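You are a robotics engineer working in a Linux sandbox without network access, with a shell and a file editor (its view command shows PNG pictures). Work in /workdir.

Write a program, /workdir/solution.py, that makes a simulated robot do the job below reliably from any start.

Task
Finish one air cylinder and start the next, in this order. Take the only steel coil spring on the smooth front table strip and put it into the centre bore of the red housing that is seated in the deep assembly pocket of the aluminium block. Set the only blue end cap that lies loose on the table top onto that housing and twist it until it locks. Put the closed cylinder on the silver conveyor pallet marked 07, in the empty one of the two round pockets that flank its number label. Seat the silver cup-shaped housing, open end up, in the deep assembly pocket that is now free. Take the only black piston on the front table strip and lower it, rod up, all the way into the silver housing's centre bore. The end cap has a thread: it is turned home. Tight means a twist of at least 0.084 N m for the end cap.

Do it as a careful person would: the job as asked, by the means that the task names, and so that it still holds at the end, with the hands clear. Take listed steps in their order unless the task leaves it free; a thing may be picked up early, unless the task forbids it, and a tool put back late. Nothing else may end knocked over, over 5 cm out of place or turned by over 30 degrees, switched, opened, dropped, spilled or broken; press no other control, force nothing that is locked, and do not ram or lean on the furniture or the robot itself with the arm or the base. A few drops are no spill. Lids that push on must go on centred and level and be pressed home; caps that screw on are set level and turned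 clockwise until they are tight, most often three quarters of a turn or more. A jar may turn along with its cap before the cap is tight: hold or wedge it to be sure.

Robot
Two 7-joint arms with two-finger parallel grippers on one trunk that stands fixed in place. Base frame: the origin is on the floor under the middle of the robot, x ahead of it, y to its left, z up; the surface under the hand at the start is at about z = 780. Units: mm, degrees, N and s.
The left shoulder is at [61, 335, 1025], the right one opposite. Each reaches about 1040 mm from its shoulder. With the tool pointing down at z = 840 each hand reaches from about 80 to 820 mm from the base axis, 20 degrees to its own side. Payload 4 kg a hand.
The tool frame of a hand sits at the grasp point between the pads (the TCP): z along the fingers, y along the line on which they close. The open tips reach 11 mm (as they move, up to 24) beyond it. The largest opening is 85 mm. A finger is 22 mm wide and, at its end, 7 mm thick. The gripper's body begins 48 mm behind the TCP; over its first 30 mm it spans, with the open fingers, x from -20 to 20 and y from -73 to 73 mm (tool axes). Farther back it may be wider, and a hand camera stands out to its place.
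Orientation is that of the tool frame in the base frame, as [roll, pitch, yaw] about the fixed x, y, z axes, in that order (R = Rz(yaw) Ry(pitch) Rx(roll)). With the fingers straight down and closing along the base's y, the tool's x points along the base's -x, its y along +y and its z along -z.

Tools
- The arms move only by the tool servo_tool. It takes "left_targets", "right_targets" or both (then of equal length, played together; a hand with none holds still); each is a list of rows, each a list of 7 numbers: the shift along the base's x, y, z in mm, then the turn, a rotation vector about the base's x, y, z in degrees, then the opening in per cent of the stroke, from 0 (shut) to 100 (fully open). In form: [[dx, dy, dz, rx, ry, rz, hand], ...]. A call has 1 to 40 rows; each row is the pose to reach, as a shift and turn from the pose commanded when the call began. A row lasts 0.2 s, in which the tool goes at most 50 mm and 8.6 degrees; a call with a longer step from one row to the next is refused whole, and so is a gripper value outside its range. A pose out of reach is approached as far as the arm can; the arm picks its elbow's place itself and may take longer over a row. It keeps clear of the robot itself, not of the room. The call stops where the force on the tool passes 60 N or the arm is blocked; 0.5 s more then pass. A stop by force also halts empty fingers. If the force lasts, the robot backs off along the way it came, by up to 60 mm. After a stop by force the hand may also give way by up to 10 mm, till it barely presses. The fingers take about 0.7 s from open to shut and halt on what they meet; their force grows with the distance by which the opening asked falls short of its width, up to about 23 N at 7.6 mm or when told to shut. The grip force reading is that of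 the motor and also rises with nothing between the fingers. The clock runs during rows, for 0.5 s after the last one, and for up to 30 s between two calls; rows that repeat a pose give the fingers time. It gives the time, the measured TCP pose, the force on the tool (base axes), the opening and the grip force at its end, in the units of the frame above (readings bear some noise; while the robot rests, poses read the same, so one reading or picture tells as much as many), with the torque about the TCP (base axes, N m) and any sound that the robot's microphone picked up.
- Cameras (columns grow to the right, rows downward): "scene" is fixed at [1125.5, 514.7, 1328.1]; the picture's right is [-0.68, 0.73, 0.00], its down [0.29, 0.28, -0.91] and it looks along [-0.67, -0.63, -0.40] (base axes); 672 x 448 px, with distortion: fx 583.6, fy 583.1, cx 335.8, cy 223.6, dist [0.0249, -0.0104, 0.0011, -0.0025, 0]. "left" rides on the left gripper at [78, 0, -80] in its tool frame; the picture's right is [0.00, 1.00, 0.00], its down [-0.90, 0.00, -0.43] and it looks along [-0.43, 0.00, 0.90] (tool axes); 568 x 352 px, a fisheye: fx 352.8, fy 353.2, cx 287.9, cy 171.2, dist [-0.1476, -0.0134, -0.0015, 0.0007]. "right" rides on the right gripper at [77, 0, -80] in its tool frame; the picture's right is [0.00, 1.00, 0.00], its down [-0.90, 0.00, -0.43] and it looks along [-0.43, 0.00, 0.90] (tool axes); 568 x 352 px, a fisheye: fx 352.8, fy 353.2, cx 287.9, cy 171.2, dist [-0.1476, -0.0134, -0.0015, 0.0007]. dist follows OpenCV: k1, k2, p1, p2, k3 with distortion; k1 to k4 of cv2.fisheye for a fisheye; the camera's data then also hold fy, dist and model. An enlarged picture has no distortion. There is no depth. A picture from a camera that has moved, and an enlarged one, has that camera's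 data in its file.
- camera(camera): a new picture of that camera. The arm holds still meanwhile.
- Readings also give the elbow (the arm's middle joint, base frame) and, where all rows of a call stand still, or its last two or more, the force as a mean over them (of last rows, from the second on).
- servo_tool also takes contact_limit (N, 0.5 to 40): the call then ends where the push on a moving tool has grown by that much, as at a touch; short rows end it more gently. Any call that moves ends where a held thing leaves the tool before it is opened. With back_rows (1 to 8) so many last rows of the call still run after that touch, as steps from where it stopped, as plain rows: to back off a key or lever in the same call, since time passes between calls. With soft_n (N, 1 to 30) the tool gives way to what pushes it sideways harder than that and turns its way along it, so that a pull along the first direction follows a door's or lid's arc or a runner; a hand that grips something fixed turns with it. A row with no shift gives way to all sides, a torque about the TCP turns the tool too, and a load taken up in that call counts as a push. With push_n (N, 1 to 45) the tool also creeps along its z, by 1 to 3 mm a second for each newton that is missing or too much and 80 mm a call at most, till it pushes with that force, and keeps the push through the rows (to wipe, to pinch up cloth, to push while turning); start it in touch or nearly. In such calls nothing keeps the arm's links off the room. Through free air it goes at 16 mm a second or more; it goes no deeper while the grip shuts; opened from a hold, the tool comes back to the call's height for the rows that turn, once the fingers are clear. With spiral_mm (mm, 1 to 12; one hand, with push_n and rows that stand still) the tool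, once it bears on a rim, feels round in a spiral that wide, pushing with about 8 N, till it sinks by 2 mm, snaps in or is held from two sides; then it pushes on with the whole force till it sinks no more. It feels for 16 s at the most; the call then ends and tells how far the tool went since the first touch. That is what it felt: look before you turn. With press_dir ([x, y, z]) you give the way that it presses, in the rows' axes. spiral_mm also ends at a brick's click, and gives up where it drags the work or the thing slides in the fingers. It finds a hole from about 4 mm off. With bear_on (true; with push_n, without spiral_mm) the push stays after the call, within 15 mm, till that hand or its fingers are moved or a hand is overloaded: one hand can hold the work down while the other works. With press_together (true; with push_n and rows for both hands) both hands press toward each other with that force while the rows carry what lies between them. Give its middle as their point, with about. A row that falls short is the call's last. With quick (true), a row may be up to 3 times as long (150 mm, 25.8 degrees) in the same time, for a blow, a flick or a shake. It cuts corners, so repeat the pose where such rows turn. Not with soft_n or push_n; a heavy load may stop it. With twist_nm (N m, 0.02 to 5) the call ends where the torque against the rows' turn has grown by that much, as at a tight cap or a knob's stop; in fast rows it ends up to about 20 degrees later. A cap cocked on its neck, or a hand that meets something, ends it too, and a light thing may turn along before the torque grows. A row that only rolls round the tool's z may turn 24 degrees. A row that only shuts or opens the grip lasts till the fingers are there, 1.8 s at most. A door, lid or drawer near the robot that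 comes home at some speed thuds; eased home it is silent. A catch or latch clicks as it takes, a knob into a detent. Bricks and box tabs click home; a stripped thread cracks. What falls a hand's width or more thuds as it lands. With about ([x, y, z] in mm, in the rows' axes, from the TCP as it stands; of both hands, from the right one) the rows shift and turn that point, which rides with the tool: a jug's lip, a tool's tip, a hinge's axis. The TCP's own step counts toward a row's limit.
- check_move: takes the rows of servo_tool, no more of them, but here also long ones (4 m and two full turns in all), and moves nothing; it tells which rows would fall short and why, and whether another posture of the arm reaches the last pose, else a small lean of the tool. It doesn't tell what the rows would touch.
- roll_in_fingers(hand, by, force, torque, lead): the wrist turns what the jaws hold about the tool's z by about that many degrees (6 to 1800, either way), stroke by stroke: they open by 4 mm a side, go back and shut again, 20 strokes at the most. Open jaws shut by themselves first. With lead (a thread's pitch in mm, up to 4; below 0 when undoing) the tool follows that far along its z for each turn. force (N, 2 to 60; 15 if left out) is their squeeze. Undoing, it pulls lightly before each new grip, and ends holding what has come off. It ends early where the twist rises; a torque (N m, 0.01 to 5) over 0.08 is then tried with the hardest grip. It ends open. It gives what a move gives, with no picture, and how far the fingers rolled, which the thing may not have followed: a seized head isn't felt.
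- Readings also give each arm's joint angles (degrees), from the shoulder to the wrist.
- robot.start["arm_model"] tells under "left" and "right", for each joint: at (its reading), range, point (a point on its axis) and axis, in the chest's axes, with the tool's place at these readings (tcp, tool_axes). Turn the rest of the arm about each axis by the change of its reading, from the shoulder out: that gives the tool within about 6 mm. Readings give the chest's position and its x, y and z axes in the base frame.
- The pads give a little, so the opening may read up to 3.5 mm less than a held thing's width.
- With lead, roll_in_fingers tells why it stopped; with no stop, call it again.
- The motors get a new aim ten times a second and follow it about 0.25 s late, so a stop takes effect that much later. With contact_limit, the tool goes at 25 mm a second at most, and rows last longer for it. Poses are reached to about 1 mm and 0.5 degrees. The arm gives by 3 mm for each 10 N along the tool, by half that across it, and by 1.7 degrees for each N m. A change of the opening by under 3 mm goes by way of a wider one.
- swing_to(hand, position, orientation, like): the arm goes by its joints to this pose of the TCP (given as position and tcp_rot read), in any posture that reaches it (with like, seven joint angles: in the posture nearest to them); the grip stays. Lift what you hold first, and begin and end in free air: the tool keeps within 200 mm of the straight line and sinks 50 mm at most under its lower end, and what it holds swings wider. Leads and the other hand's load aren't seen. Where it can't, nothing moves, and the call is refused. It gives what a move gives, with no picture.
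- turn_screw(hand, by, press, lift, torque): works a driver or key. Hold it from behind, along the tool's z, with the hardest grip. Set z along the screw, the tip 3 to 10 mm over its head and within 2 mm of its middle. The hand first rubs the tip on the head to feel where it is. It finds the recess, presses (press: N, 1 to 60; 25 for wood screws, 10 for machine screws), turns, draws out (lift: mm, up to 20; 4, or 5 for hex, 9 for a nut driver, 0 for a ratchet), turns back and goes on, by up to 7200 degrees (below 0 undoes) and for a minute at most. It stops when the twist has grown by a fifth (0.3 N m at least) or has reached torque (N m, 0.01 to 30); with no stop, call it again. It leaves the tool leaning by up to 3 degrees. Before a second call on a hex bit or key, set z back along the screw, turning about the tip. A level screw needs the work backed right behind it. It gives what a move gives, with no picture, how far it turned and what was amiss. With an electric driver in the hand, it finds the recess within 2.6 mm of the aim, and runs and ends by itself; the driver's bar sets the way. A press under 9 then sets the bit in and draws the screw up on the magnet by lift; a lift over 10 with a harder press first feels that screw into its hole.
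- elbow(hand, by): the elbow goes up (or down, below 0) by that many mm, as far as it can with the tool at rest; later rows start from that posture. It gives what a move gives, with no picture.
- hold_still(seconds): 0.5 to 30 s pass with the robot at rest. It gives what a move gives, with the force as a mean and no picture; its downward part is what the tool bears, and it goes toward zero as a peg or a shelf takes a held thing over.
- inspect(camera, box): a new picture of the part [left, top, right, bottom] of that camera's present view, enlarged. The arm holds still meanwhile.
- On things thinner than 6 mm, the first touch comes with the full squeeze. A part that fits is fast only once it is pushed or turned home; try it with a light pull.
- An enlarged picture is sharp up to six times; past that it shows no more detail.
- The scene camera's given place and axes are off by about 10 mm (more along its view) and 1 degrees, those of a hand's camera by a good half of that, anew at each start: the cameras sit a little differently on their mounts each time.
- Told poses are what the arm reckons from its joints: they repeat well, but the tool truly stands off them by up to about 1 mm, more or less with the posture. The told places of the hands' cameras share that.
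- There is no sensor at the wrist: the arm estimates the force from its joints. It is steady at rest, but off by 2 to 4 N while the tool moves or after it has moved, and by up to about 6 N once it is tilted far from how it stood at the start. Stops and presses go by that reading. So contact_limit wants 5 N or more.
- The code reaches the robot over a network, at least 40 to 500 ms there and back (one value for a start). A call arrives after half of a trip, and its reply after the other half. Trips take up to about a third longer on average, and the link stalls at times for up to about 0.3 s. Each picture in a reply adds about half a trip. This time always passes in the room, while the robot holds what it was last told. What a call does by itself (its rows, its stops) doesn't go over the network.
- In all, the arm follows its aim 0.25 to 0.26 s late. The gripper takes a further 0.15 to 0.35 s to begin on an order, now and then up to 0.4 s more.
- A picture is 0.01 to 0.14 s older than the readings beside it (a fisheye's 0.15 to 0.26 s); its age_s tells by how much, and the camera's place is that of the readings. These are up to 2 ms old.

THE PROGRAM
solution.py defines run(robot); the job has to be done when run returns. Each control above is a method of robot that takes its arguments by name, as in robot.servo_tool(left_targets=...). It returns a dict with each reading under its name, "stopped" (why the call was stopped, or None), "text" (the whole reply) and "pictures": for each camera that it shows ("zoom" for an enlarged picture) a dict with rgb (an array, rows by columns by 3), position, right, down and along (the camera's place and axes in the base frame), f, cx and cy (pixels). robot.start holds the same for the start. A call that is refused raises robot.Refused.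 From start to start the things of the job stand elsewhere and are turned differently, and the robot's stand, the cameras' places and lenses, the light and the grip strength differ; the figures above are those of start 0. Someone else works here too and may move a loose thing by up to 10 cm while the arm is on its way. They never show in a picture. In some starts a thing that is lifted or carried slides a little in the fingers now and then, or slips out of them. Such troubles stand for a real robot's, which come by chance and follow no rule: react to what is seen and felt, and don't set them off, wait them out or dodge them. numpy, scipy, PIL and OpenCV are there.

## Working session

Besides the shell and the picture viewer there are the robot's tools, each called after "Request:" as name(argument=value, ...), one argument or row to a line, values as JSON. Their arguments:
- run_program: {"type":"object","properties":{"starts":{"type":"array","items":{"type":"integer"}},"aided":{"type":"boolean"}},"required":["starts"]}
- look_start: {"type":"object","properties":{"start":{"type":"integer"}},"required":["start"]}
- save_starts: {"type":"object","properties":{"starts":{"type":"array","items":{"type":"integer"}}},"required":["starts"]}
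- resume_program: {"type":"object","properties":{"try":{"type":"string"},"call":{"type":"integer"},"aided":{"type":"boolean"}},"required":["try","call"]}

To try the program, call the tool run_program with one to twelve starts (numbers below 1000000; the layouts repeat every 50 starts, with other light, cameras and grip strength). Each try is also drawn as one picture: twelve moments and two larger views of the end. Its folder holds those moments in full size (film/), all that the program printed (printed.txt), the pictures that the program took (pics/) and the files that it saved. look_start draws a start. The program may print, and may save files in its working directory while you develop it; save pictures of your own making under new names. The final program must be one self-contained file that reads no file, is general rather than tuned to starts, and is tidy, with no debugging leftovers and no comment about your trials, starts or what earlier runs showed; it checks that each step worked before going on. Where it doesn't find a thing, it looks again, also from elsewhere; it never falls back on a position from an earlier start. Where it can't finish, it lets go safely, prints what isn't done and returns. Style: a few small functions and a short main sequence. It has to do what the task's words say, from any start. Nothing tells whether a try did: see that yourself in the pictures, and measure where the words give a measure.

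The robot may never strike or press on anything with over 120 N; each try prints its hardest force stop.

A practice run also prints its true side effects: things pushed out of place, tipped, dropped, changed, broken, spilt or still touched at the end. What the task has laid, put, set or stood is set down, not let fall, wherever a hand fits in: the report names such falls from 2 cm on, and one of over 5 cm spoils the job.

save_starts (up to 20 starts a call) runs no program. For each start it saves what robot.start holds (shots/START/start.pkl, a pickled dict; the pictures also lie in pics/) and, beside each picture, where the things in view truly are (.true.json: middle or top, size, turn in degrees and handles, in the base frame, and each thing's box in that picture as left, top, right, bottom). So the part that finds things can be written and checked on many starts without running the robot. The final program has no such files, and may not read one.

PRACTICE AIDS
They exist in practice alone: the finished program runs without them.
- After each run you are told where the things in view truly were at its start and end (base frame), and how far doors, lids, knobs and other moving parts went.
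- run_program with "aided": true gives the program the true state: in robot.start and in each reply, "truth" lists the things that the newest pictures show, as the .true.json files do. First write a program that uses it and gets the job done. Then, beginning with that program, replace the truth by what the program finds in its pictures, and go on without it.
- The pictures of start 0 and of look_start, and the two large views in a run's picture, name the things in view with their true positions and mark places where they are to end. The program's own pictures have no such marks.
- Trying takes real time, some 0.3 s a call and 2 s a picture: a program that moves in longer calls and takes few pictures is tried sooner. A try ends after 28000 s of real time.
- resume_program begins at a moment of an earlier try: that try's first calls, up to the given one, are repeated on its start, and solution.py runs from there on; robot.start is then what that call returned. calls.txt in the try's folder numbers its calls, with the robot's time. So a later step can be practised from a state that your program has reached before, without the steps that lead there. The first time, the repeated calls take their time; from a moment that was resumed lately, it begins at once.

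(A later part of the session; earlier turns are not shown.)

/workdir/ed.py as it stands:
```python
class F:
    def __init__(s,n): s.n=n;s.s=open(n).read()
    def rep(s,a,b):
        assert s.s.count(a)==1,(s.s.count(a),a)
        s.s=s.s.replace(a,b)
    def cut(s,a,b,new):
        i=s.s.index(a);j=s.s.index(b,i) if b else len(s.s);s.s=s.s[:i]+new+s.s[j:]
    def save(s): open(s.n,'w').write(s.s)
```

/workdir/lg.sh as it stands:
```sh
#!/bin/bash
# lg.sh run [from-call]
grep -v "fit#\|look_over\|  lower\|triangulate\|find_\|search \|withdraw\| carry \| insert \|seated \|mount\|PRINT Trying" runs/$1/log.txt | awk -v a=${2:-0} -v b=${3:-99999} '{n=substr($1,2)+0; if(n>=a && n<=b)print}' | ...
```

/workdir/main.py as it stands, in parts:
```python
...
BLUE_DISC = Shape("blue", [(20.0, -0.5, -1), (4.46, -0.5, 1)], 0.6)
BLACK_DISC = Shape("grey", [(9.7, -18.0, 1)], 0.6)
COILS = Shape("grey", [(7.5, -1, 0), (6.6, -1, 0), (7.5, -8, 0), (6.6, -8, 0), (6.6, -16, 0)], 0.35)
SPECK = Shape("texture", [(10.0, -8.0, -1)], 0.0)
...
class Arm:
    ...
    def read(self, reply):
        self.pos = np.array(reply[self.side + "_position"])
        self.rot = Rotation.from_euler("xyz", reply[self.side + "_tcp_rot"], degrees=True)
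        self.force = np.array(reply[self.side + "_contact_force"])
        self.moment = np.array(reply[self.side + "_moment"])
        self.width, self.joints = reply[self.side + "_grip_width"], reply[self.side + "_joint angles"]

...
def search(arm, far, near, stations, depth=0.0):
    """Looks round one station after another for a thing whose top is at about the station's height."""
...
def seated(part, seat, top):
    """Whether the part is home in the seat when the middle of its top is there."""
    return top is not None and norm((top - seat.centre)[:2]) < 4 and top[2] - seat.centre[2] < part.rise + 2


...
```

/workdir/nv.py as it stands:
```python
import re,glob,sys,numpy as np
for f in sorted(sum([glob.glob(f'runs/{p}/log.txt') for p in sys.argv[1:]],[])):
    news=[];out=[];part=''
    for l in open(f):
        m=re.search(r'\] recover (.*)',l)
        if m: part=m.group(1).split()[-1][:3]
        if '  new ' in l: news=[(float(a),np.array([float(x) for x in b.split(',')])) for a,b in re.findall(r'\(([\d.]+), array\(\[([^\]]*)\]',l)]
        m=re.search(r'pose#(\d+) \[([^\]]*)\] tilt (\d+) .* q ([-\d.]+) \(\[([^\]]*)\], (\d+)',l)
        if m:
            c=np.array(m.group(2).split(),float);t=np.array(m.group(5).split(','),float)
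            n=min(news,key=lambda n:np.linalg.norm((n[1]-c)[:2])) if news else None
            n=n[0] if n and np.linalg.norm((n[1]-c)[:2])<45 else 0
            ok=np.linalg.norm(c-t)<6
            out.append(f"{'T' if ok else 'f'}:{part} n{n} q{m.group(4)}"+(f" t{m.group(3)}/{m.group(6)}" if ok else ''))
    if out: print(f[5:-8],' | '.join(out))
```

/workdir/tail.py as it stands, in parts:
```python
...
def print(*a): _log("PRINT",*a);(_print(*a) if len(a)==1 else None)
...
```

Request:
run_program(
  starts=[13,15,17,18,19,50,51,52,53,54],
  aided=true,
)

```text
start 13: the program ran to its end; ended at 917 s after 555 calls; force stops 0; side effects: none; picture: runs/047_start13/film.png
truly, at the start (base frame, mm): coil spring middle [470.0, -35.0, 788.0], turned -90.0 degrees; housing in block top [844.0, -152.0, 810.0], turned -90.0 degrees; cylinder housing middle [844.0, -152.0, 819.0], turned -40.0 degrees; rear right pocket of pallet seven top [832.0, 213.0, 936.0], turned -90.0 degrees; cylinder housing middle [470.0, -135.0, 792.0], turned -90.0 degrees; deep assembly pocket top [844.0, -152.0, 807.0], turned -90.0 degrees; piston middle [483.0, -189.0, 790.0], turned 99.0 degrees; housing silver top [470.0, -135.0, 783.0], turned 159.0 degrees; cylinder housing middle [713.0, 213.0, 948.0], turned -35.0 degrees
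truly, at the end (base frame, mm): housing in block top [833.0, 213.0, 939.0], turned 54.0 degrees; cylinder housing middle [833.0, 213.0, 948.0], turned 104.0 degrees; rear right pocket of pallet seven top [832.0, 213.0, 936.0], turned -90.0 degrees; cylinder housing middle [845.0, -153.0, 819.0], turned -63.0 degrees; deep assembly pocket top [844.0, -152.0, 807.0], turned -90.0 degrees; piston middle [845.0, -153.0, 820.0], turned 123.0 degrees; housing silver top [845.0, -153.0, 810.0], turned -174.0 degrees; relay middle [592.0, -473.0, 791.0], turned -87.0 degrees; capacitor middle [592.0, -548.0, 796.0], turned -87.0 degrees; cylinder housing middle [713.0, 213.0, 948.0], turned -35.0 degrees; circuit board middle [605.0, -510.0, 783.0], turned -87.0 degrees; three-pole terminal block middle [624.0, -512.0, 791.0], turned -87.0 degrees; conveyor pallet middle [765.0, 246.0, 922.0], turned -90.0 degrees; two-pole terminal block middle [630.0, -603.0, 787.0], turned -65.0 degrees; duct cover middle [797.0, -425.0, 809.0], turned -90.0 degrees; end cap middle [833.0, 213.0, 961.0], turned -2.0 degrees
truly, parts that move: conveyor clamp knob turns from 0 (shut) to 360 (open) degrees: 0 at the start, 0 to 0 on the way, 0 at the end; plate clamp knob turns from 0 (shut) to 360 (open) degrees: 0 at the start, 0 to 0 on the way, 0 at the end; spring slide slides from 0 (shut) to 80 (open) mm: 0 at the start, 0 to 0 on the way, 0 at the end; outer left cupboard door turns from 0 (shut) to 100 (open) degrees: 0 at the start, 0 to 0 on the way, 0 at the end
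Trying again: stopped in row 14 (right hand): the held thing left the tool.

start 15: the program ran to its end; ended at 930 s after 554 calls; force stops 0; side effects: none; picture: runs/047_start15/film.png
truly, at the start (base frame, mm): coil spring middle [458.0, -3.0, 788.0], turned -55.0 degrees; housing in block top [844.0, -102.0, 810.0], turned -90.0 degrees; cylinder housing middle [844.0, -102.0, 819.0], turned -40.0 degrees; rear right pocket of pallet seven top [832.0, 263.0, 936.0], turned -90.0 degrees; cylinder housing middle [456.0, -101.0, 792.0], turned 94.0 degrees; deep assembly pocket top [844.0, -102.0, 807.0], turned -90.0 degrees; piston middle [455.0, -154.0, 790.0], turned 107.0 degrees; housing silver top [456.0, -101.0, 783.0], turned -17.0 degrees
truly, at the end (base frame, mm): housing in block top [832.0, 263.0, 939.0], turned 62.0 degrees; cylinder housing middle [832.0, 263.0, 948.0], turned 112.0 degrees; rear right pocket of pallet seven top [832.0, 263.0, 936.0], turned -90.0 degrees; cylinder housing middle [844.0, -103.0, 819.0], turned 119.0 degrees; deep assembly pocket top [844.0, -102.0, 807.0], turned -90.0 degrees; piston middle [844.0, -103.0, 820.0], turned 133.0 degrees; housing silver top [844.0, -103.0, 810.0], turned 8.0 degrees; cylinder housing middle [713.0, 263.0, 948.0], turned -35.0 degrees; relay middle [592.0, -423.0, 791.0], turned -87.0 degrees; capacitor middle [592.0, -498.0, 796.0], turned -87.0 degrees; three-pole terminal block middle [624.0, -462.0, 791.0], turned -87.0 degrees; circuit board middle [605.0, -460.0, 783.0], turned -87.0 degrees; conveyor pallet middle [765.0, 296.0, 922.0], turned -90.0 degrees; two-pole terminal block middle [630.0, -553.0, 787.0], turned -65.0 degrees;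 end cap middle [832.0, 263.0, 961.0], turned 5.0 degrees; duct cover middle [797.0, -375.0, 809.0], turned -90.0 degrees
truly, parts that move: conveyor clamp knob turns from 0 (shut) to 360 (open) degrees: 0 at the start, 0 to 0 on the way, 0 at the end; plate clamp knob turns from 0 (shut) to 360 (open) degrees: 0 at the start, 0 to 0 on the way, 0 at the end; spring slide slides from 0 (shut) to 80 (open) mm: 0 at the start, 0 to 0 on the way, 0 at the end; outer left cupboard door turns from 0 (shut) to 100 (open) degrees: 0 at the start, 0 to 0 on the way, 0 at the end
Trying again: the fingers missed the spring.

start 17: the program ran to its end; ended at 894 s after 498 calls; force stops 0; side effects: none; picture: runs/047_start17/film.png
truly, at the start (base frame, mm): coil spring middle [470.0, -45.0, 788.0], turned 11.0 degrees; housing in block top [844.0, -152.0, 810.0], turned -90.0 degrees; cylinder housing middle [844.0, -152.0, 819.0], turned -40.0 degrees; rear right pocket of pallet seven top [832.0, 213.0, 936.0], turned -90.0 degrees; cylinder housing middle [465.0, -138.0, 792.0], turned 37.0 degrees; deep assembly pocket top [844.0, -152.0, 807.0], turned -90.0 degrees; piston middle [477.0, -249.0, 790.0], turned 53.0 degrees; housing silver top [465.0, -138.0, 783.0], turned -74.0 degrees; cylinder housing middle [713.0, 213.0, 948.0], turned -35.0 degrees; conveyor pallet middle [765.0, 246.0, 922.0], turned -90.0 degrees
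truly, at the end (base frame, mm): housing in block top [831.0, 212.0, 939.0], turned 37.0 degrees; cylinder housing middle [831.0, 212.0, 948.0], turned 87.0 degrees; rear right pocket of pallet seven top [832.0, 212.0, 936.0], turned -90.0 degrees; cylinder housing middle [844.0, -152.0, 819.0], turned 64.0 degrees; deep assembly pocket top [844.0, -152.0, 807.0], turned -90.0 degrees; piston middle [844.0, -152.0, 820.0], turned 85.0 degrees; housing silver top [844.0, -152.0, 810.0], turned -47.0 degrees; relay middle [592.0, -473.0, 791.0], turned -87.0 degrees; capacitor middle [592.0, -548.0, 796.0], turned -87.0 degrees; cylinder housing middle [713.0, 213.0, 948.0], turned -35.0 degrees; circuit board middle [605.0, -510.0, 783.0], turned -87.0 degrees; three-pole terminal block middle [624.0, -512.0, 791.0], turned -87.0 degrees; conveyor pallet middle [765.0, 245.0, 922.0], turned -90.0 degrees; two-pole terminal block middle [630.0, -603.0, 787.0], turned -65.0 degrees; duct cover middle [797.0, -424.0, 809.0], turned -90.0 degrees; end cap middle [831.0, 212.0, 961.0], turned -21.0 degrees
truly, parts that move: conveyor clamp knob turns from 0 (shut) to 360 (open) degrees: 0 at the start, 0 to 0 on the way, 0 at the end; plate clamp knob turns from 0 (shut) to 360 (open) degrees: 0 at the start, 0 to 0 on the way, 0 at the end; spring slide slides from 0 (shut) to 80 (open) mm: 0 at the start, 0 to 0 on the way, 0 at the end; outer left cupboard door turns from 0 (shut) to 100 (open) degrees: 0 at the start, 0 to 0 on the way, 0 at the end

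start 18: the program ran to its end; ended at 920 s after 604 calls; force stops 0; side effects: none; picture: runs/047_start18/film.png
truly, at the start (base frame, mm): coil spring middle [437.0, -50.0, 788.0], turned -90.0 degrees; housing in block top [794.0, -152.0, 810.0], turned -90.0 degrees; cylinder housing middle [794.0, -152.0, 819.0], turned -40.0 degrees; rear right pocket of pallet seven top [782.0, 213.0, 936.0], turned -90.0 degrees; cylinder housing middle [418.0, -153.0, 792.0], turned -158.0 degrees; deep assembly pocket top [794.0, -152.0, 807.0], turned -90.0 degrees; piston middle [414.0, -216.0, 790.0], turned 174.0 degrees; housing silver top [418.0, -153.0, 783.0], turned 91.0 degrees; cylinder housing middle [663.0, 213.0, 948.0], turned -35.0 degrees; conveyor pallet middle [715.0, 246.0, 922.0], turned -90.0 degrees
truly, at the end (base frame, mm): housing in block top [781.0, 214.0, 939.0], turned 55.0 degrees; cylinder housing middle [781.0, 214.0, 948.0], turned 105.0 degrees; rear right pocket of pallet seven top [782.0, 213.0, 936.0], turned -90.0 degrees; cylinder housing middle [795.0, -152.0, 819.0], turned -131.0 degrees; deep assembly pocket top [794.0, -152.0, 807.0], turned -90.0 degrees; piston middle [796.0, -152.0, 820.0], turned -94.0 degrees; housing silver top [795.0, -152.0, 810.0], turned 118.0 degrees; relay middle [542.0, -473.0, 791.0], turned -87.0 degrees; cylinder housing middle [663.0, 213.0, 948.0], turned -35.0 degrees; three-pole terminal block middle [574.0, -512.0, 791.0], turned -87.0 degrees; capacitor middle [542.0, -548.0, 796.0], turned -87.0 degrees; circuit board middle [555.0, -510.0, 783.0], turned -87.0 degrees; conveyor pallet middle [715.0, 246.0, 922.0], turned -90.0 degrees; two-pole terminal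 block middle [580.0, -603.0, 787.0], turned -65.0 degrees; duct cover middle [747.0, -425.0, 809.0], turned -90.0 degrees; end cap middle [781.0, 214.0, 961.0], turned 17.0 degrees
truly, parts that move: conveyor clamp knob turns from 0 (shut) to 360 (open) degrees: 0 at the start, 0 to 0 on the way, 0 at the end; spring slide slides from 0 (shut) to 80 (open) mm: 0 at the start, 0 to 0 on the way, 0 at the end; plate clamp knob turns from 0 (shut) to 360 (open) degrees: 0 at the start, 0 to 0 on the way, 0 at the end; outer left cupboard door turns from 0 (shut) to 100 (open) degrees: 0 at the start, 0 to 0 on the way, 0 at the end
Trying again: stopped in row 4 (left hand): the held thing left the tool.
Trying again: stopped in row 1 (right hand): the held thing left the tool.

start 19: the program ran to its end; ended at 743 s after 507 calls; force stops 0; side effects: none; picture: runs/047_start19/film.png
truly, at the start (base frame, mm): coil spring middle [470.0, -35.0, 788.0], turned 142.0 degrees; housing in block top [844.0, -152.0, 810.0], turned -90.0 degrees; cylinder housing middle [844.0, -152.0, 819.0], turned -40.0 degrees; rear right pocket of pallet seven top [832.0, 213.0, 936.0], turned -90.0 degrees; cylinder housing middle [475.0, -135.0, 792.0], turned -99.0 degrees; deep assembly pocket top [844.0, -152.0, 807.0], turned -90.0 degrees; piston middle [482.0, -235.0, 790.0], turned 153.0 degrees; housing silver top [475.0, -135.0, 783.0], turned 150.0 degrees
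truly, at the end (base frame, mm): housing in block top [830.0, 213.0, 939.0], turned 42.0 degrees; cylinder housing middle [830.0, 213.0, 948.0], turned 92.0 degrees; rear right pocket of pallet seven top [831.0, 212.0, 936.0], turned -90.0 degrees; cylinder housing middle [845.0, -152.0, 819.0], turned -68.0 degrees; deep assembly pocket top [844.0, -152.0, 807.0], turned -90.0 degrees; piston middle [845.0, -152.0, 820.0], turned -167.0 degrees; housing silver top [845.0, -152.0, 810.0], turned -179.0 degrees; relay middle [592.0, -473.0, 791.0], turned -87.0 degrees; capacitor middle [592.0, -548.0, 796.0], turned -87.0 degrees; cylinder housing middle [712.0, 213.0, 948.0], turned -35.0 degrees; circuit board middle [605.0, -510.0, 783.0], turned -87.0 degrees; three-pole terminal block middle [624.0, -512.0, 791.0], turned -87.0 degrees; conveyor pallet middle [764.0, 246.0, 922.0], turned -90.0 degrees; two-pole terminal block middle [630.0, -603.0, 787.0], turned -65.0 degrees; duct cover middle [797.0, -425.0, 809.0], turned -90.0 degrees; end cap middle [830.0, 213.0, 961.0], turned -17.0 degrees
truly, parts that move: conveyor clamp knob turns from 0 (shut) to 360 (open) degrees: 0 at the start, 0 to 0 on the way, 0 at the end; plate clamp knob turns from 0 (shut) to 360 (open) degrees: 0 at the start, 0 to 0 on the way, 0 at the end; spring slide slides from 0 (shut) to 80 (open) mm: 0 at the start, 0 to 0 on the way, 0 at the end; outer left cupboard door turns from 0 (shut) to 100 (open) degrees: 0 at the start, 0 to 0 on the way, 0 at the end

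start 50: the program ran to its end; ended at 801 s after 508 calls; force stops 0; side effects: none; picture: runs/047_start50/film.png
truly, at the start (base frame, mm): coil spring middle [420.0, -65.0, 788.0], turned -90.0 degrees; housing in block top [794.0, -152.0, 810.0], turned -90.0 degrees; cylinder housing middle [794.0, -152.0, 819.0], turned -40.0 degrees; rear right pocket of pallet seven top [782.0, 213.0, 936.0], turned -90.0 degrees; cylinder housing middle [420.0, -165.0, 792.0], turned -90.0 degrees; deep assembly pocket top [794.0, -152.0, 807.0], turned -90.0 degrees; piston middle [414.0, -230.0, 790.0], turned -129.0 degrees; housing silver top [420.0, -165.0, 783.0], turned 159.0 degrees; cylinder housing middle [663.0, 213.0, 948.0], turned -35.0 degrees; conveyor pallet middle [715.0, 246.0, 922.0], turned -90.0 degrees
truly, at the end (base frame, mm): housing in block top [782.0, 213.0, 939.0], turned 65.0 degrees; cylinder housing middle [782.0, 213.0, 948.0], turned 115.0 degrees; rear right pocket of pallet seven top [782.0, 213.0, 936.0], turned -90.0 degrees; cylinder housing middle [794.0, -151.0, 819.0], turned -63.0 degrees; deep assembly pocket top [794.0, -152.0, 807.0], turned -90.0 degrees; piston middle [794.0, -151.0, 820.0], turned -89.0 degrees; housing silver top [794.0, -151.0, 810.0], turned -174.0 degrees; relay middle [542.0, -473.0, 791.0], turned -87.0 degrees; cylinder housing middle [663.0, 213.0, 948.0], turned -35.0 degrees; three-pole terminal block middle [574.0, -512.0, 791.0], turned -87.0 degrees; capacitor middle [542.0, -548.0, 796.0], turned -87.0 degrees; circuit board middle [555.0, -510.0, 783.0], turned -87.0 degrees; conveyor pallet middle [715.0, 246.0, 922.0], turned -90.0 degrees; two-pole terminal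 block middle [580.0, -603.0, 787.0], turned -65.0 degrees; duct cover middle [747.0, -425.0, 809.0], turned -90.0 degrees; end cap middle [782.0, 213.0, 961.0], turned 28.0 degrees
truly, parts that move: conveyor clamp knob turns from 0 (shut) to 360 (open) degrees: 0 at the start, 0 to 0 on the way, 0 at the end; spring slide slides from 0 (shut) to 80 (open) mm: 0 at the start, 0 to 0 on the way, 0 at the end; plate clamp knob turns from 0 (shut) to 360 (open) degrees: 0 at the start, 0 to 0 on the way, 0 at the end; outer left cupboard door turns from 0 (shut) to 100 (open) degrees: 0 at the start, 0 to 0 on the way, 0 at the end

start 51: the program ran to its end; ended at 760 s after 494 calls; force stops 0; side effects: none; picture: runs/047_start51/film.png
truly, at the start (base frame, mm): coil spring middle [472.0, -44.0, 788.0], turned 65.0 degrees; housing in block top [844.0, -152.0, 810.0], turned -90.0 degrees; cylinder housing middle [844.0, -152.0, 819.0], turned -40.0 degrees; rear right pocket of pallet seven top [832.0, 213.0, 936.0], turned -90.0 degrees; cylinder housing middle [466.0, -136.0, 792.0], turned -121.0 degrees; deep assembly pocket top [844.0, -152.0, 807.0], turned -90.0 degrees; piston middle [462.0, -231.0, 790.0], turned -99.0 degrees; housing silver top [466.0, -136.0, 783.0], turned 128.0 degrees; cylinder housing middle [713.0, 213.0, 948.0], turned -35.0 degrees
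truly, at the end (base frame, mm): housing in block top [833.0, 216.0, 939.0], turned 42.0 degrees; cylinder housing middle [833.0, 216.0, 948.0], turned 92.0 degrees; rear right pocket of pallet seven top [832.0, 216.0, 936.0], turned -89.0 degrees; cylinder housing middle [844.0, -151.0, 819.0], turned -93.0 degrees; deep assembly pocket top [844.0, -152.0, 807.0], turned -90.0 degrees; piston middle [845.0, -151.0, 820.0], turned -60.0 degrees; housing silver top [844.0, -151.0, 810.0], turned 156.0 degrees; relay middle [592.0, -473.0, 791.0], turned -87.0 degrees; capacitor middle [592.0, -548.0, 796.0], turned -87.0 degrees; cylinder housing middle [713.0, 215.0, 948.0], turned -35.0 degrees; circuit board middle [605.0, -510.0, 783.0], turned -87.0 degrees; three-pole terminal block middle [624.0, -512.0, 791.0], turned -87.0 degrees; conveyor pallet middle [765.0, 248.0, 922.0], turned -89.0 degrees; two-pole terminal block middle [630.0, -603.0, 787.0], turned -65.0 degrees; duct cover middle [797.0, -425.0, 809.0], turned -90.0 degrees; end cap middle [833.0, 216.0, 961.0], turned -16.0 degrees
truly, parts that move: conveyor clamp knob turns from 0 (shut) to 360 (open) degrees: 0 at the start, 0 to 0 on the way, 0 at the end; plate clamp knob turns from 0 (shut) to 360 (open) degrees: 0 at the start, 0 to 0 on the way, 0 at the end; spring slide slides from 0 (shut) to 80 (open) mm: 0 at the start, 0 to 0 on the way, 0 at the end; outer left cupboard door turns from 0 (shut) to 100 (open) degrees: 0 at the start, 0 to 0 on the way, 0 at the end

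start 52: the program ran to its end; ended at 860 s after 503 calls; force stops 0; side effects: none; picture: runs/047_start52/film.png
truly, at the start (base frame, mm): coil spring middle [474.0, -110.0, 788.0], turned 166.0 degrees; housing in block top [844.0, -202.0, 810.0], turned -90.0 degrees; cylinder housing middle [844.0, -202.0, 819.0], turned -40.0 degrees; rear right pocket of pallet seven top [832.0, 163.0, 936.0], turned -90.0 degrees; cylinder housing middle [488.0, -197.0, 792.0], turned -131.0 degrees; deep assembly pocket top [844.0, -202.0, 807.0], turned -90.0 degrees; piston middle [470.0, -282.0, 790.0], turned -90.0 degrees; housing silver top [488.0, -197.0, 783.0], turned 118.0 degrees; cylinder housing middle [713.0, 163.0, 948.0], turned -35.0 degrees; conveyor pallet middle [765.0, 196.0, 922.0], turned -90.0 degrees
truly, at the end (base frame, mm): housing in block top [831.0, 163.0, 939.0], turned 51.0 degrees; cylinder housing middle [831.0, 163.0, 948.0], turned 101.0 degrees; rear right pocket of pallet seven top [832.0, 163.0, 936.0], turned -90.0 degrees; cylinder housing middle [844.0, -203.0, 819.0], turned -99.0 degrees; deep assembly pocket top [844.0, -202.0, 807.0], turned -90.0 degrees; piston middle [844.0, -203.0, 820.0], turned -48.0 degrees; housing silver top [844.0, -203.0, 810.0], turned 150.0 degrees; relay middle [592.0, -523.0, 791.0], turned -87.0 degrees; circuit board middle [605.0, -560.0, 783.0], turned -87.0 degrees; three-pole terminal block middle [624.0, -562.0, 791.0], turned -87.0 degrees; capacitor middle [592.0, -598.0, 796.0], turned -87.0 degrees; cylinder housing middle [713.0, 163.0, 948.0], turned -35.0 degrees; conveyor pallet middle [765.0, 196.0, 922.0], turned -90.0 degrees; two-pole terminal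 block middle [630.0, -653.0, 787.0], turned -65.0 degrees; duct cover middle [797.0, -475.0, 809.0], turned -90.0 degrees; end cap middle [831.0, 163.0, 961.0], turned -5.0 degrees
truly, parts that move: conveyor clamp knob turns from 0 (shut) to 360 (open) degrees: 0 at the start, 0 to 0 on the way, 0 at the end; plate clamp knob turns from 0 (shut) to 360 (open) degrees: 0 at the start, 0 to 0 on the way, 0 at the end; spring slide slides from 0 (shut) to 80 (open) mm: 0 at the start, 0 to 0 on the way, 0 at the end

start 53: the program ran to its end; ended at 880 s after 534 calls; force stops 0; side effects: none; picture: runs/047_start53/film.png
truly, at the start (base frame, mm): coil spring middle [420.0, -50.0, 788.0], turned -90.0 degrees; housing in block top [794.0, -152.0, 810.0], turned -90.0 degrees; cylinder housing middle [794.0, -152.0, 819.0], turned -40.0 degrees; rear right pocket of pallet seven top [782.0, 213.0, 936.0], turned -90.0 degrees; cylinder housing middle [420.0, -150.0, 792.0], turned -90.0 degrees; deep assembly pocket top [794.0, -152.0, 807.0], turned -90.0 degrees; piston middle [426.0, -213.0, 790.0], turned -118.0 degrees; housing silver top [420.0, -150.0, 783.0], turned 159.0 degrees; cylinder housing middle [663.0, 213.0, 948.0], turned -35.0 degrees; relay middle [542.0, -473.0, 791.0], turned -87.0 degrees
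truly, at the end (base frame, mm): cylinder housing middle [780.0, 213.0, 948.0], turned 105.0 degrees; cylinder housing middle [794.0, -151.0, 819.0], turned -63.0 degrees; deep assembly pocket top [794.0, -152.0, 807.0], turned -90.0 degrees; piston middle [794.0, -152.0, 820.0], turned -67.0 degrees; housing silver top [794.0, -151.0, 810.0], turned -174.0 degrees; cylinder housing middle [662.0, 213.0, 948.0], turned -35.0 degrees; relay middle [542.0, -473.0, 791.0], turned -87.0 degrees; three-pole terminal block middle [574.0, -512.0, 791.0], turned -87.0 degrees; capacitor middle [542.0, -548.0, 796.0], turned -87.0 degrees; circuit board middle [555.0, -510.0, 783.0], turned -87.0 degrees; conveyor pallet middle [714.0, 246.0, 922.0], turned -90.0 degrees; two-pole terminal block middle [580.0, -603.0, 787.0], turned -65.0 degrees; duct cover middle [747.0, -424.0, 809.0], turned -90.0 degrees; end cap middle [780.0, 213.0, 961.0], turned 19.0 degrees; plug-in relay middle [700.0, -644.0, 803.0], turned -90.0 degrees; plug-in relay middle [602.0, -705.0, 789.0], turned -70.0 degrees
truly, parts that move: conveyor clamp knob turns from 0 (shut) to 360 (open) degrees: 0 at the start, 0 to 0 on the way, 0 at the end; plate clamp knob turns from 0 (shut) to 360 (open) degrees: 0 at the start, 0 to 0 on the way, 0 at the end; spring slide slides from 0 (shut) to 80 (open) mm: 0 at the start, 0 to 0 on the way, 0 at the end; outer left cupboard door turns from 0 (shut) to 100 (open) degrees: 0 at the start, 0 to 0 on the way, 0 at the end

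start 54: the program ran to its end; ended at 814 s after 501 calls; force stops 0; side effects: none; picture: runs/047_start54/film.png
truly, at the start (base frame, mm): coil spring middle [420.0, 13.0, 788.0], turned -90.0 degrees; housing in block top [794.0, -102.0, 810.0], turned -90.0 degrees; cylinder housing middle [794.0, -102.0, 819.0], turned -40.0 degrees; rear right pocket of pallet seven top [782.0, 263.0, 936.0], turned -90.0 degrees; cylinder housing middle [435.0, -112.0, 792.0], turned 157.0 degrees; deep assembly pocket top [794.0, -102.0, 807.0], turned -90.0 degrees; piston middle [420.0, -187.0, 790.0], turned -90.0 degrees; housing silver top [435.0, -112.0, 783.0], turned 46.0 degrees; cylinder housing middle [663.0, 263.0, 948.0], turned -35.0 degrees; conveyor pallet middle [715.0, 296.0, 922.0], turned -90.0 degrees
truly, at the end (base frame, mm): housing in block top [781.0, 262.0, 939.0], turned 63.0 degrees; cylinder housing middle [781.0, 262.0, 948.0], turned 113.0 degrees; rear right pocket of pallet seven top [782.0, 262.0, 936.0], turned -90.0 degrees; cylinder housing middle [795.0, -103.0, 819.0], turned -176.0 degrees; deep assembly pocket top [794.0, -102.0, 807.0], turned -90.0 degrees; piston middle [795.0, -102.0, 820.0], turned -55.0 degrees; housing silver top [795.0, -103.0, 810.0], turned 73.0 degrees; cylinder housing middle [663.0, 263.0, 948.0], turned -35.0 degrees; relay middle [542.0, -423.0, 791.0], turned -87.0 degrees; conveyor pallet middle [715.0, 295.0, 922.0], turned -90.0 degrees; capacitor middle [542.0, -498.0, 796.0], turned -87.0 degrees; three-pole terminal block middle [574.0, -462.0, 791.0], turned -87.0 degrees; circuit board middle [555.0, -460.0, 783.0], turned -87.0 degrees; two-pole terminal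 block middle [580.0, -553.0, 787.0], turned -65.0 degrees; end cap middle [781.0, 262.0, 961.0], turned 14.0 degrees; duct cover middle [747.0, -375.0, 809.0], turned -90.0 degrees
truly, parts that move: conveyor clamp knob turns from 0 (shut) to 360 (open) degrees: 0 at the start, 0 to 0 on the way, 0 at the end; spring slide slides from 0 (shut) to 80 (open) mm: 0 at the start, 0 to 0 on the way, 0 at the end; plate clamp knob turns from 0 (shut) to 360 (open) degrees: 0 at the start, 0 to 0 on the way, 0 at the end; outer left cupboard door turns from 0 (shut) to 100 (open) degrees: 0 at the start, 0 to 0 on the way, 0 at the end
```

```bash
cd /workdir; cp main.py main_v4.py; cat > ck.py <<'EOF'
import re,glob,sys
for f in sorted(sum([glob.glob(f'runs/{p}/log.txt') for p in sys.argv[1:]],[])):
    L=open(f).read().split('\n');rel=[];spr='';tw=''
    for l in L:
        if 'twist_cap' in l: rel=rel[-1:]
        if 'PRINT twist' in l: tw=re.sub(' +',' ',l.split('twist')[1])
        if '  grip' in l:
            c=re.search(r"'cyl [^']* y(-?\d+)",l);e=re.search(r"'end [^']* y(-?\d+)",l);s=re.search(r"'coi \d+,-?\d+,(9\d+) y-?\d+ (t\d+)",l)
            if c and e: rel.append((int(c[1])-int(e[1]))%360)
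            if s: spr=s[1]+s[2]
    print(f[5:-8],'travel',rel and (rel[-1]-rel[0])%360,'spring',spr,tw[tw.find('['):],'SP',sum('since the first' in l for l in L),'POST',sum('POSTURE' in l for l in L),'!!',sum('!!' in l and 'since the' not in l for l in L))
EOF
python ck.py '046*' '047*'; python nv.py '047*'; ./lg.sh 047_start18 355 430;./lg.sh 047_start18 530; ./lg.sh 047_start53 520
```

```text
046_start10 travel 61 spring 951t0 [0.02 0.1 0.16 0.1 0.17] -0.08 SP 0 POST 3 !! 1
046_start12 travel 59 spring 951t0 [0.03 0.07 0.12 0.14 0.14] 0.0 SP 1 POST 2 !! 4
046_start13 travel [] spring   SP 0 POST 2 !! 1
046_start14 travel 58 spring 951t0 [0.02 0.13 0.14 0.21 0.19] 0.05 SP 2 POST 3 !! 6
046_start15 travel 356 spring   SP 1 POST 0 !! 3
046_start16 travel 60 spring 951t0 [0.01 0.14 0.15 0.12 0.14] 0.0 SP 0 POST 1 !! 4
046_start7 travel 60 spring 951t0 [0.06 0.21 0.12 0.15 0.19] 0.06 SP 1 POST 1 !! 4
046_start8 travel 60 spring 951t0 [0.06 0.15 0.2 0.12 0.19] 0.1 SP 2 POST 2 !! 1
047_start13 travel 57 spring 951t180 [0.02 0.11 0.13 0.2 0.12] -0.02 SP 2 POST 2 !! 5
047_start15 travel 60 spring 951t0 [0.03 0.15 0.11 0.2 0.11] 0.02 SP 1 POST 2 !! 4
047_start17 travel 61 spring 951t0 [0.07 0.1 0.13 0.12 0.13] -0.02 SP 1 POST 1 !! 4
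047_start18 travel 59 spring 951t0 [0.01 0.13 0.13 0.13 0.15] 0.02 SP 2 POST 1 !! 7
047_start19 travel 59 spring 951t0 [-0.01 0.09 0.1 0.12 0.11] 0.04 SP 3 POST 2 !! 4
047_start50 travel 60 spring 951t0 [0.02 0.15 0.16 0.12 0.14] 0.03 SP 2 POST 2 !! 4
047_start51 travel 60 spring 951t0 [0.02 0.12 0.16 0.15 0.16] -0.01 SP 1 POST 2 !! 4
047_start52 travel 54 spring 951t0 [0.03 0.16 0.14 0.11 0.16] 0.12 SP 2 POST 2 !! 4
047_start53 travel 47 spring 951t0 [0.05 0.14 0.15 0.21 0.17] 0.03 SP 2 POST 1 !! 4
047_start54 travel 56 spring 951t0 [0.03 0.12 0.14 0.17 0.17] 0.03 SP 2 POST 2 !! 3
047_start13 T:spr n0.6 q0.82 t2/180
047_start15 T:spr n0.58 q0.78 t4/0
047_start18 T:cyl n0.69 q0.79 t7/7 | T:pis n0.65 q0.68 t1/0
[368 t518] pick closed cylinder left
[370 t523] reach_round [ 785.1 -139.8 845.8] [180. -50. -54.] [ 785.3 -139.2 845.6]
[371 t525] grip (32.0,) pos [ 785. -140. 845.9] F [0. 1.7 0.3] w 39.5 ['coi 794,-151,823 y64 t0', 'cyl 794,-152,820 y93 t0', 'end 794,-152,832 y5 t0', 'pis 794,-152,820 y
[374 t536] slide closed cylinder [ 1. -1. 0.2] tilt 0
[380 t551] !! ['the left tool went since the first touch: [-1.8, 1.6, -1.7]', 'row 3 (left hand): it sank and bears again, or is held from two sides; the comm'] [768.3, 2
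[381 t553] grip (56.0,) pos [769.3 221.6 975.8] F [-1.4 0.9 1. ] w 55.6 ['coi 781,214,954 y83 t7', 'cyl 782,213,951 y112 t7', 'end 781,214,963 y25 t7']
[385 t556] recover closed cylinder
[392 t563] new [(0.69, array([789., 211., 945.])), (0.31, array([743., -27., 945.]))]
[404 t575] pose#0 [781.6 213. 952.8] tilt 7 head 140 score 423.4 q 0.79 ([782.0, 213.0, 951.0], 7)
[406 t586] pick closed cylinder left
[408 t590] reach_round [767.1 221.8 979. ] [180. -50. -30.] [767.2 221.5 978.7]
[409 t592] grip (32.0,) pos [767.1 221.7 979. ] F [-0.6 -0.4 1.3] w 39.5 ['coi 781,214,954 y83 t7', 'cyl 782,213,951 y112 t7', 'end 781,214,963 y25 t7', 'pis 781,213,952 
[410 t594] !! ['row 4 (left hand): the held thing left the tool] [766.7, 222.0, 999.4] [499.1, -419.5, 1080.6] 
[411 t596] grip (32.0,) pos [766.7 222. 999.5] F [-0.9 0. 0.2] w 32.0 ['coi 781,212,951 y85 t0', 'cyl 781,214,948 y105 t0', 'end 781,214,961 y17 t0', 'pis 781,214,949 y58
[533 t802] recover piston
[565 t853] new [(0.65, array([ 507., -167., 785.])), (0.56, array([ 413., -217., 785.])), (0.26, array([211., -37., 785.])), (0.2, array([ 715., -287., 795.]))]
[579 t873] pose#1 [ 506.9 -167.7 790.4] tilt 1 head 138 score 222.7 q 0.68 ([507.0, -167.0, 790.0], 0)
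[581 t882] pick piston right
[583 t885] reach_round [ 503.3 -166.3 817.7] [180. -25. -19.] [ 503.1 -166.7 817.5]
[584 t887] grip (0.0,) pos [ 503.1 -166.6 817.5] F [1. 1.1 1.8] w 7.5 ['pis 507,-167,790 y-133 t0']
[587 t896] slide piston [-0.4 0. -0. ] tilt 0
[594 t905] grip (14.4,) pos [ 791.1 -153.4 859.6] F [ 0. -0.4 1.5] w 14.3 ['cyl 795,-152,819 y-131 t0', 'pis 796,-152,820 y-94 t0']
[599 t910] grip (14.4,) pos [ 752.9 -163. 895.5] F [0.7 0.4 0.4] w 14.3 []
[524 t862] grip (14.4,) pos [ 788.6 -150.5 857.2] F [-1.4 0.1 1. ] w 14.4 ['cyl 794,-151,819 y-63 t0', 'pis 794,-152,820 y-67 t0']
[529 t868] grip (14.4,) pos [ 749.5 -160. 892.7] F [-0.8 1.1 0.5] w 14.4 []
```

```bash
cd /workdir; cat > fz.py <<'EOF'
import re,glob,sys,numpy as np,collections
np.set_printoptions(linewidth=220,precision=2,suppress=True)
D=collections.defaultdict(list)
for f in sorted(sum([glob.glob(f'runs/{p}/log.txt') for p in sys.argv[1:]],[])):
    part=None
    for l in open(f):
        m=re.search(r'\] insert (.*)',l)
        if m: part=m[1]
        m=re.search(r'(put|seated)/measure .* d \[([^\]]*)\] q ([-\d.]+)',l)
        if m and part: D[part].append([*map(float,m[2].split()),float(m[3])]);part=None
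for k,v in D.items():
    v=np.array(v);print(k,'xy max %.1f'%np.hypot(v[:,0],v[:,1]).max(),'z',np.sort(v[:,2]) if v[:,2].any() else '','q',np.sort(v[:,3])[:4])
EOF
python fz.py '041*' '046*' '047*'; cat > fq.py <<'EOF'
import re,glob,sys,numpy as np,collections
np.set_printoptions(linewidth=220,precision=2,suppress=True)
D=collections.defaultdict(list)
for f in sorted(sum([glob.glob(f'runs/{p}/log.txt') for p in sys.argv[1:]],[])):
    for l in open(f):
        m=re.search(r'fit#\d+ (\S+) (\S+) .* q ([-\d.]+)',l)
        if m: D[m[2],m[1]].append(float(m[3]))
for k,v in sorted(D.items()): print(*k,len(v),np.sort(v)[:6],'med %.2f'%np.median(v))
EOF
python fq.py '041*' '046*' '047*'
```

```text
spring xy max 2.0 z  q [0.63 0.66 0.66 0.67]
end cap xy max 4.9 z [-0.7 -0.7 -0.6 -0.6 -0.5 -0.5 -0.4 -0.3 -0.3 -0.2 -0.2 -0.1 -0.1 -0.1 -0.1 -0.  -0.  -0.   0.1  0.7  4.4] q [0.76 0.93 0.93 0.93]
closed cylinder xy max 2.9 z [0.1 0.2 0.3 0.3 0.3 0.3 0.4 0.4 0.4 0.4 0.5 0.5 0.6 0.7 0.7 0.8 0.8 0.8 4.2] q [0.81 0.92 0.92 0.92]
silver housing xy max 1.1 z [-0.9 -0.6 -0.6 -0.6 -0.5 -0.4 -0.4 -0.4 -0.4 -0.3 -0.3 -0.3 -0.3 -0.3 -0.2 -0.2 -0.1 -0.1  0.1] q [0.62 0.67 0.68 0.68]
piston xy max 1.0 z  q [0.61 0.65 0.66 0.66]
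BLACK_DISC put/measure 14 [0.23 0.65 0.66 0.66 0.74 0.83] med 0.88
BLACK_DISC put/search 19 [0.5  0.5  0.51 0.52 0.52 0.52] med 0.54
BLACK_DISC search/measure 19 [0.9  0.91 0.92 0.92 0.92 0.92] med 0.92
BLACK_DISC seated/measure 11 [0.21 0.25 0.61 0.67 0.71 0.8 ] med 0.80
BLUE_DISC put/measure 23 [0.81 0.81 0.92 0.92 0.93 0.93] med 0.94
BLUE_DISC put/search 40 [0.89 0.89 0.89 0.9  0.9  0.9 ] med 0.92
BLUE_DISC search/measure 40 [0.72 0.89 0.91 0.91 0.91 0.91] med 0.93
BLUE_DISC seated/measure 21 [0.76 0.76 0.92 0.92 0.93 0.93] med 0.93
COILS put/measure 18 [0.24 0.26 0.48 0.48 0.49 0.51] med 0.67
COILS put/search 22 [0.38 0.39 0.46 0.47 0.48 0.5 ] med 0.54
COILS search/measure 22 [0.39 0.41 0.44 0.45 0.45 0.46] med 0.49
COILS seated/measure 16 [0.16 0.21 0.23 0.23 0.26 0.63] med 0.69
POCKET assemble/find_pallet_pocket 22 [0.82 0.83 0.83 0.83 0.83 0.84] med 0.84
POCKET find_pallet_pocket/triangulate 88 [0.73 0.76 0.77 0.78 0.78 0.78] med 0.84
POCKET measure_seat/measure 60 [0.66 0.69 0.7  0.7  0.7  0.7 ] med 0.84
RED_RIM find_red_housing/search 22 [0.62 0.64 0.78 0.78 0.79 0.8 ] med 0.81
RED_RIM find_red_housing/triangulate 88 [0.78 0.78 0.79 0.79 0.79 0.79] med 0.84
RED_RIM measure_seat/measure 65 [0.12 0.84 0.84 0.84 0.84 0.84] med 0.87
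RED_RIM search/measure 22 [0.84 0.85 0.85 0.85 0.86 0.86] med 0.86
SILVER_RIM measure_seat/measure 19 [0.63 0.68 0.68 0.68 0.69 0.69] med 0.70
SILVER_RIM put/measure 11 [0.68 0.68 0.68 0.69 0.69 0.7 ] med 0.70
SILVER_RIM put/search 19 [0.53 0.58 0.61 0.62 0.62 0.63] med 0.65
SILVER_RIM search/measure 19 [0.58 0.61 0.63 0.63 0.63 0.64] med 0.65
SILVER_RIM seated/measure 10 [0.19 0.62 0.67 0.69 0.7  0.7 ] med 0.70
```

```bash
cd /workdir; python - <<'EOF'
from ed import F
f=F('main.py')
f.rep("[(9.7, -18.0, 1)], 0.6)","[(9.7, -18.0, 1)], 0.48)")
f.rep("(6.6, -16, 0)], 0.35)","(6.6, -16, 0)], 0.33)")
f.rep("< part.rise + 2\n","< part.rise + 1.7\n")
f.save()
EOF
cat main.py tail.py > solution.py; python -c "import solution"
```

```text
(no output)
```

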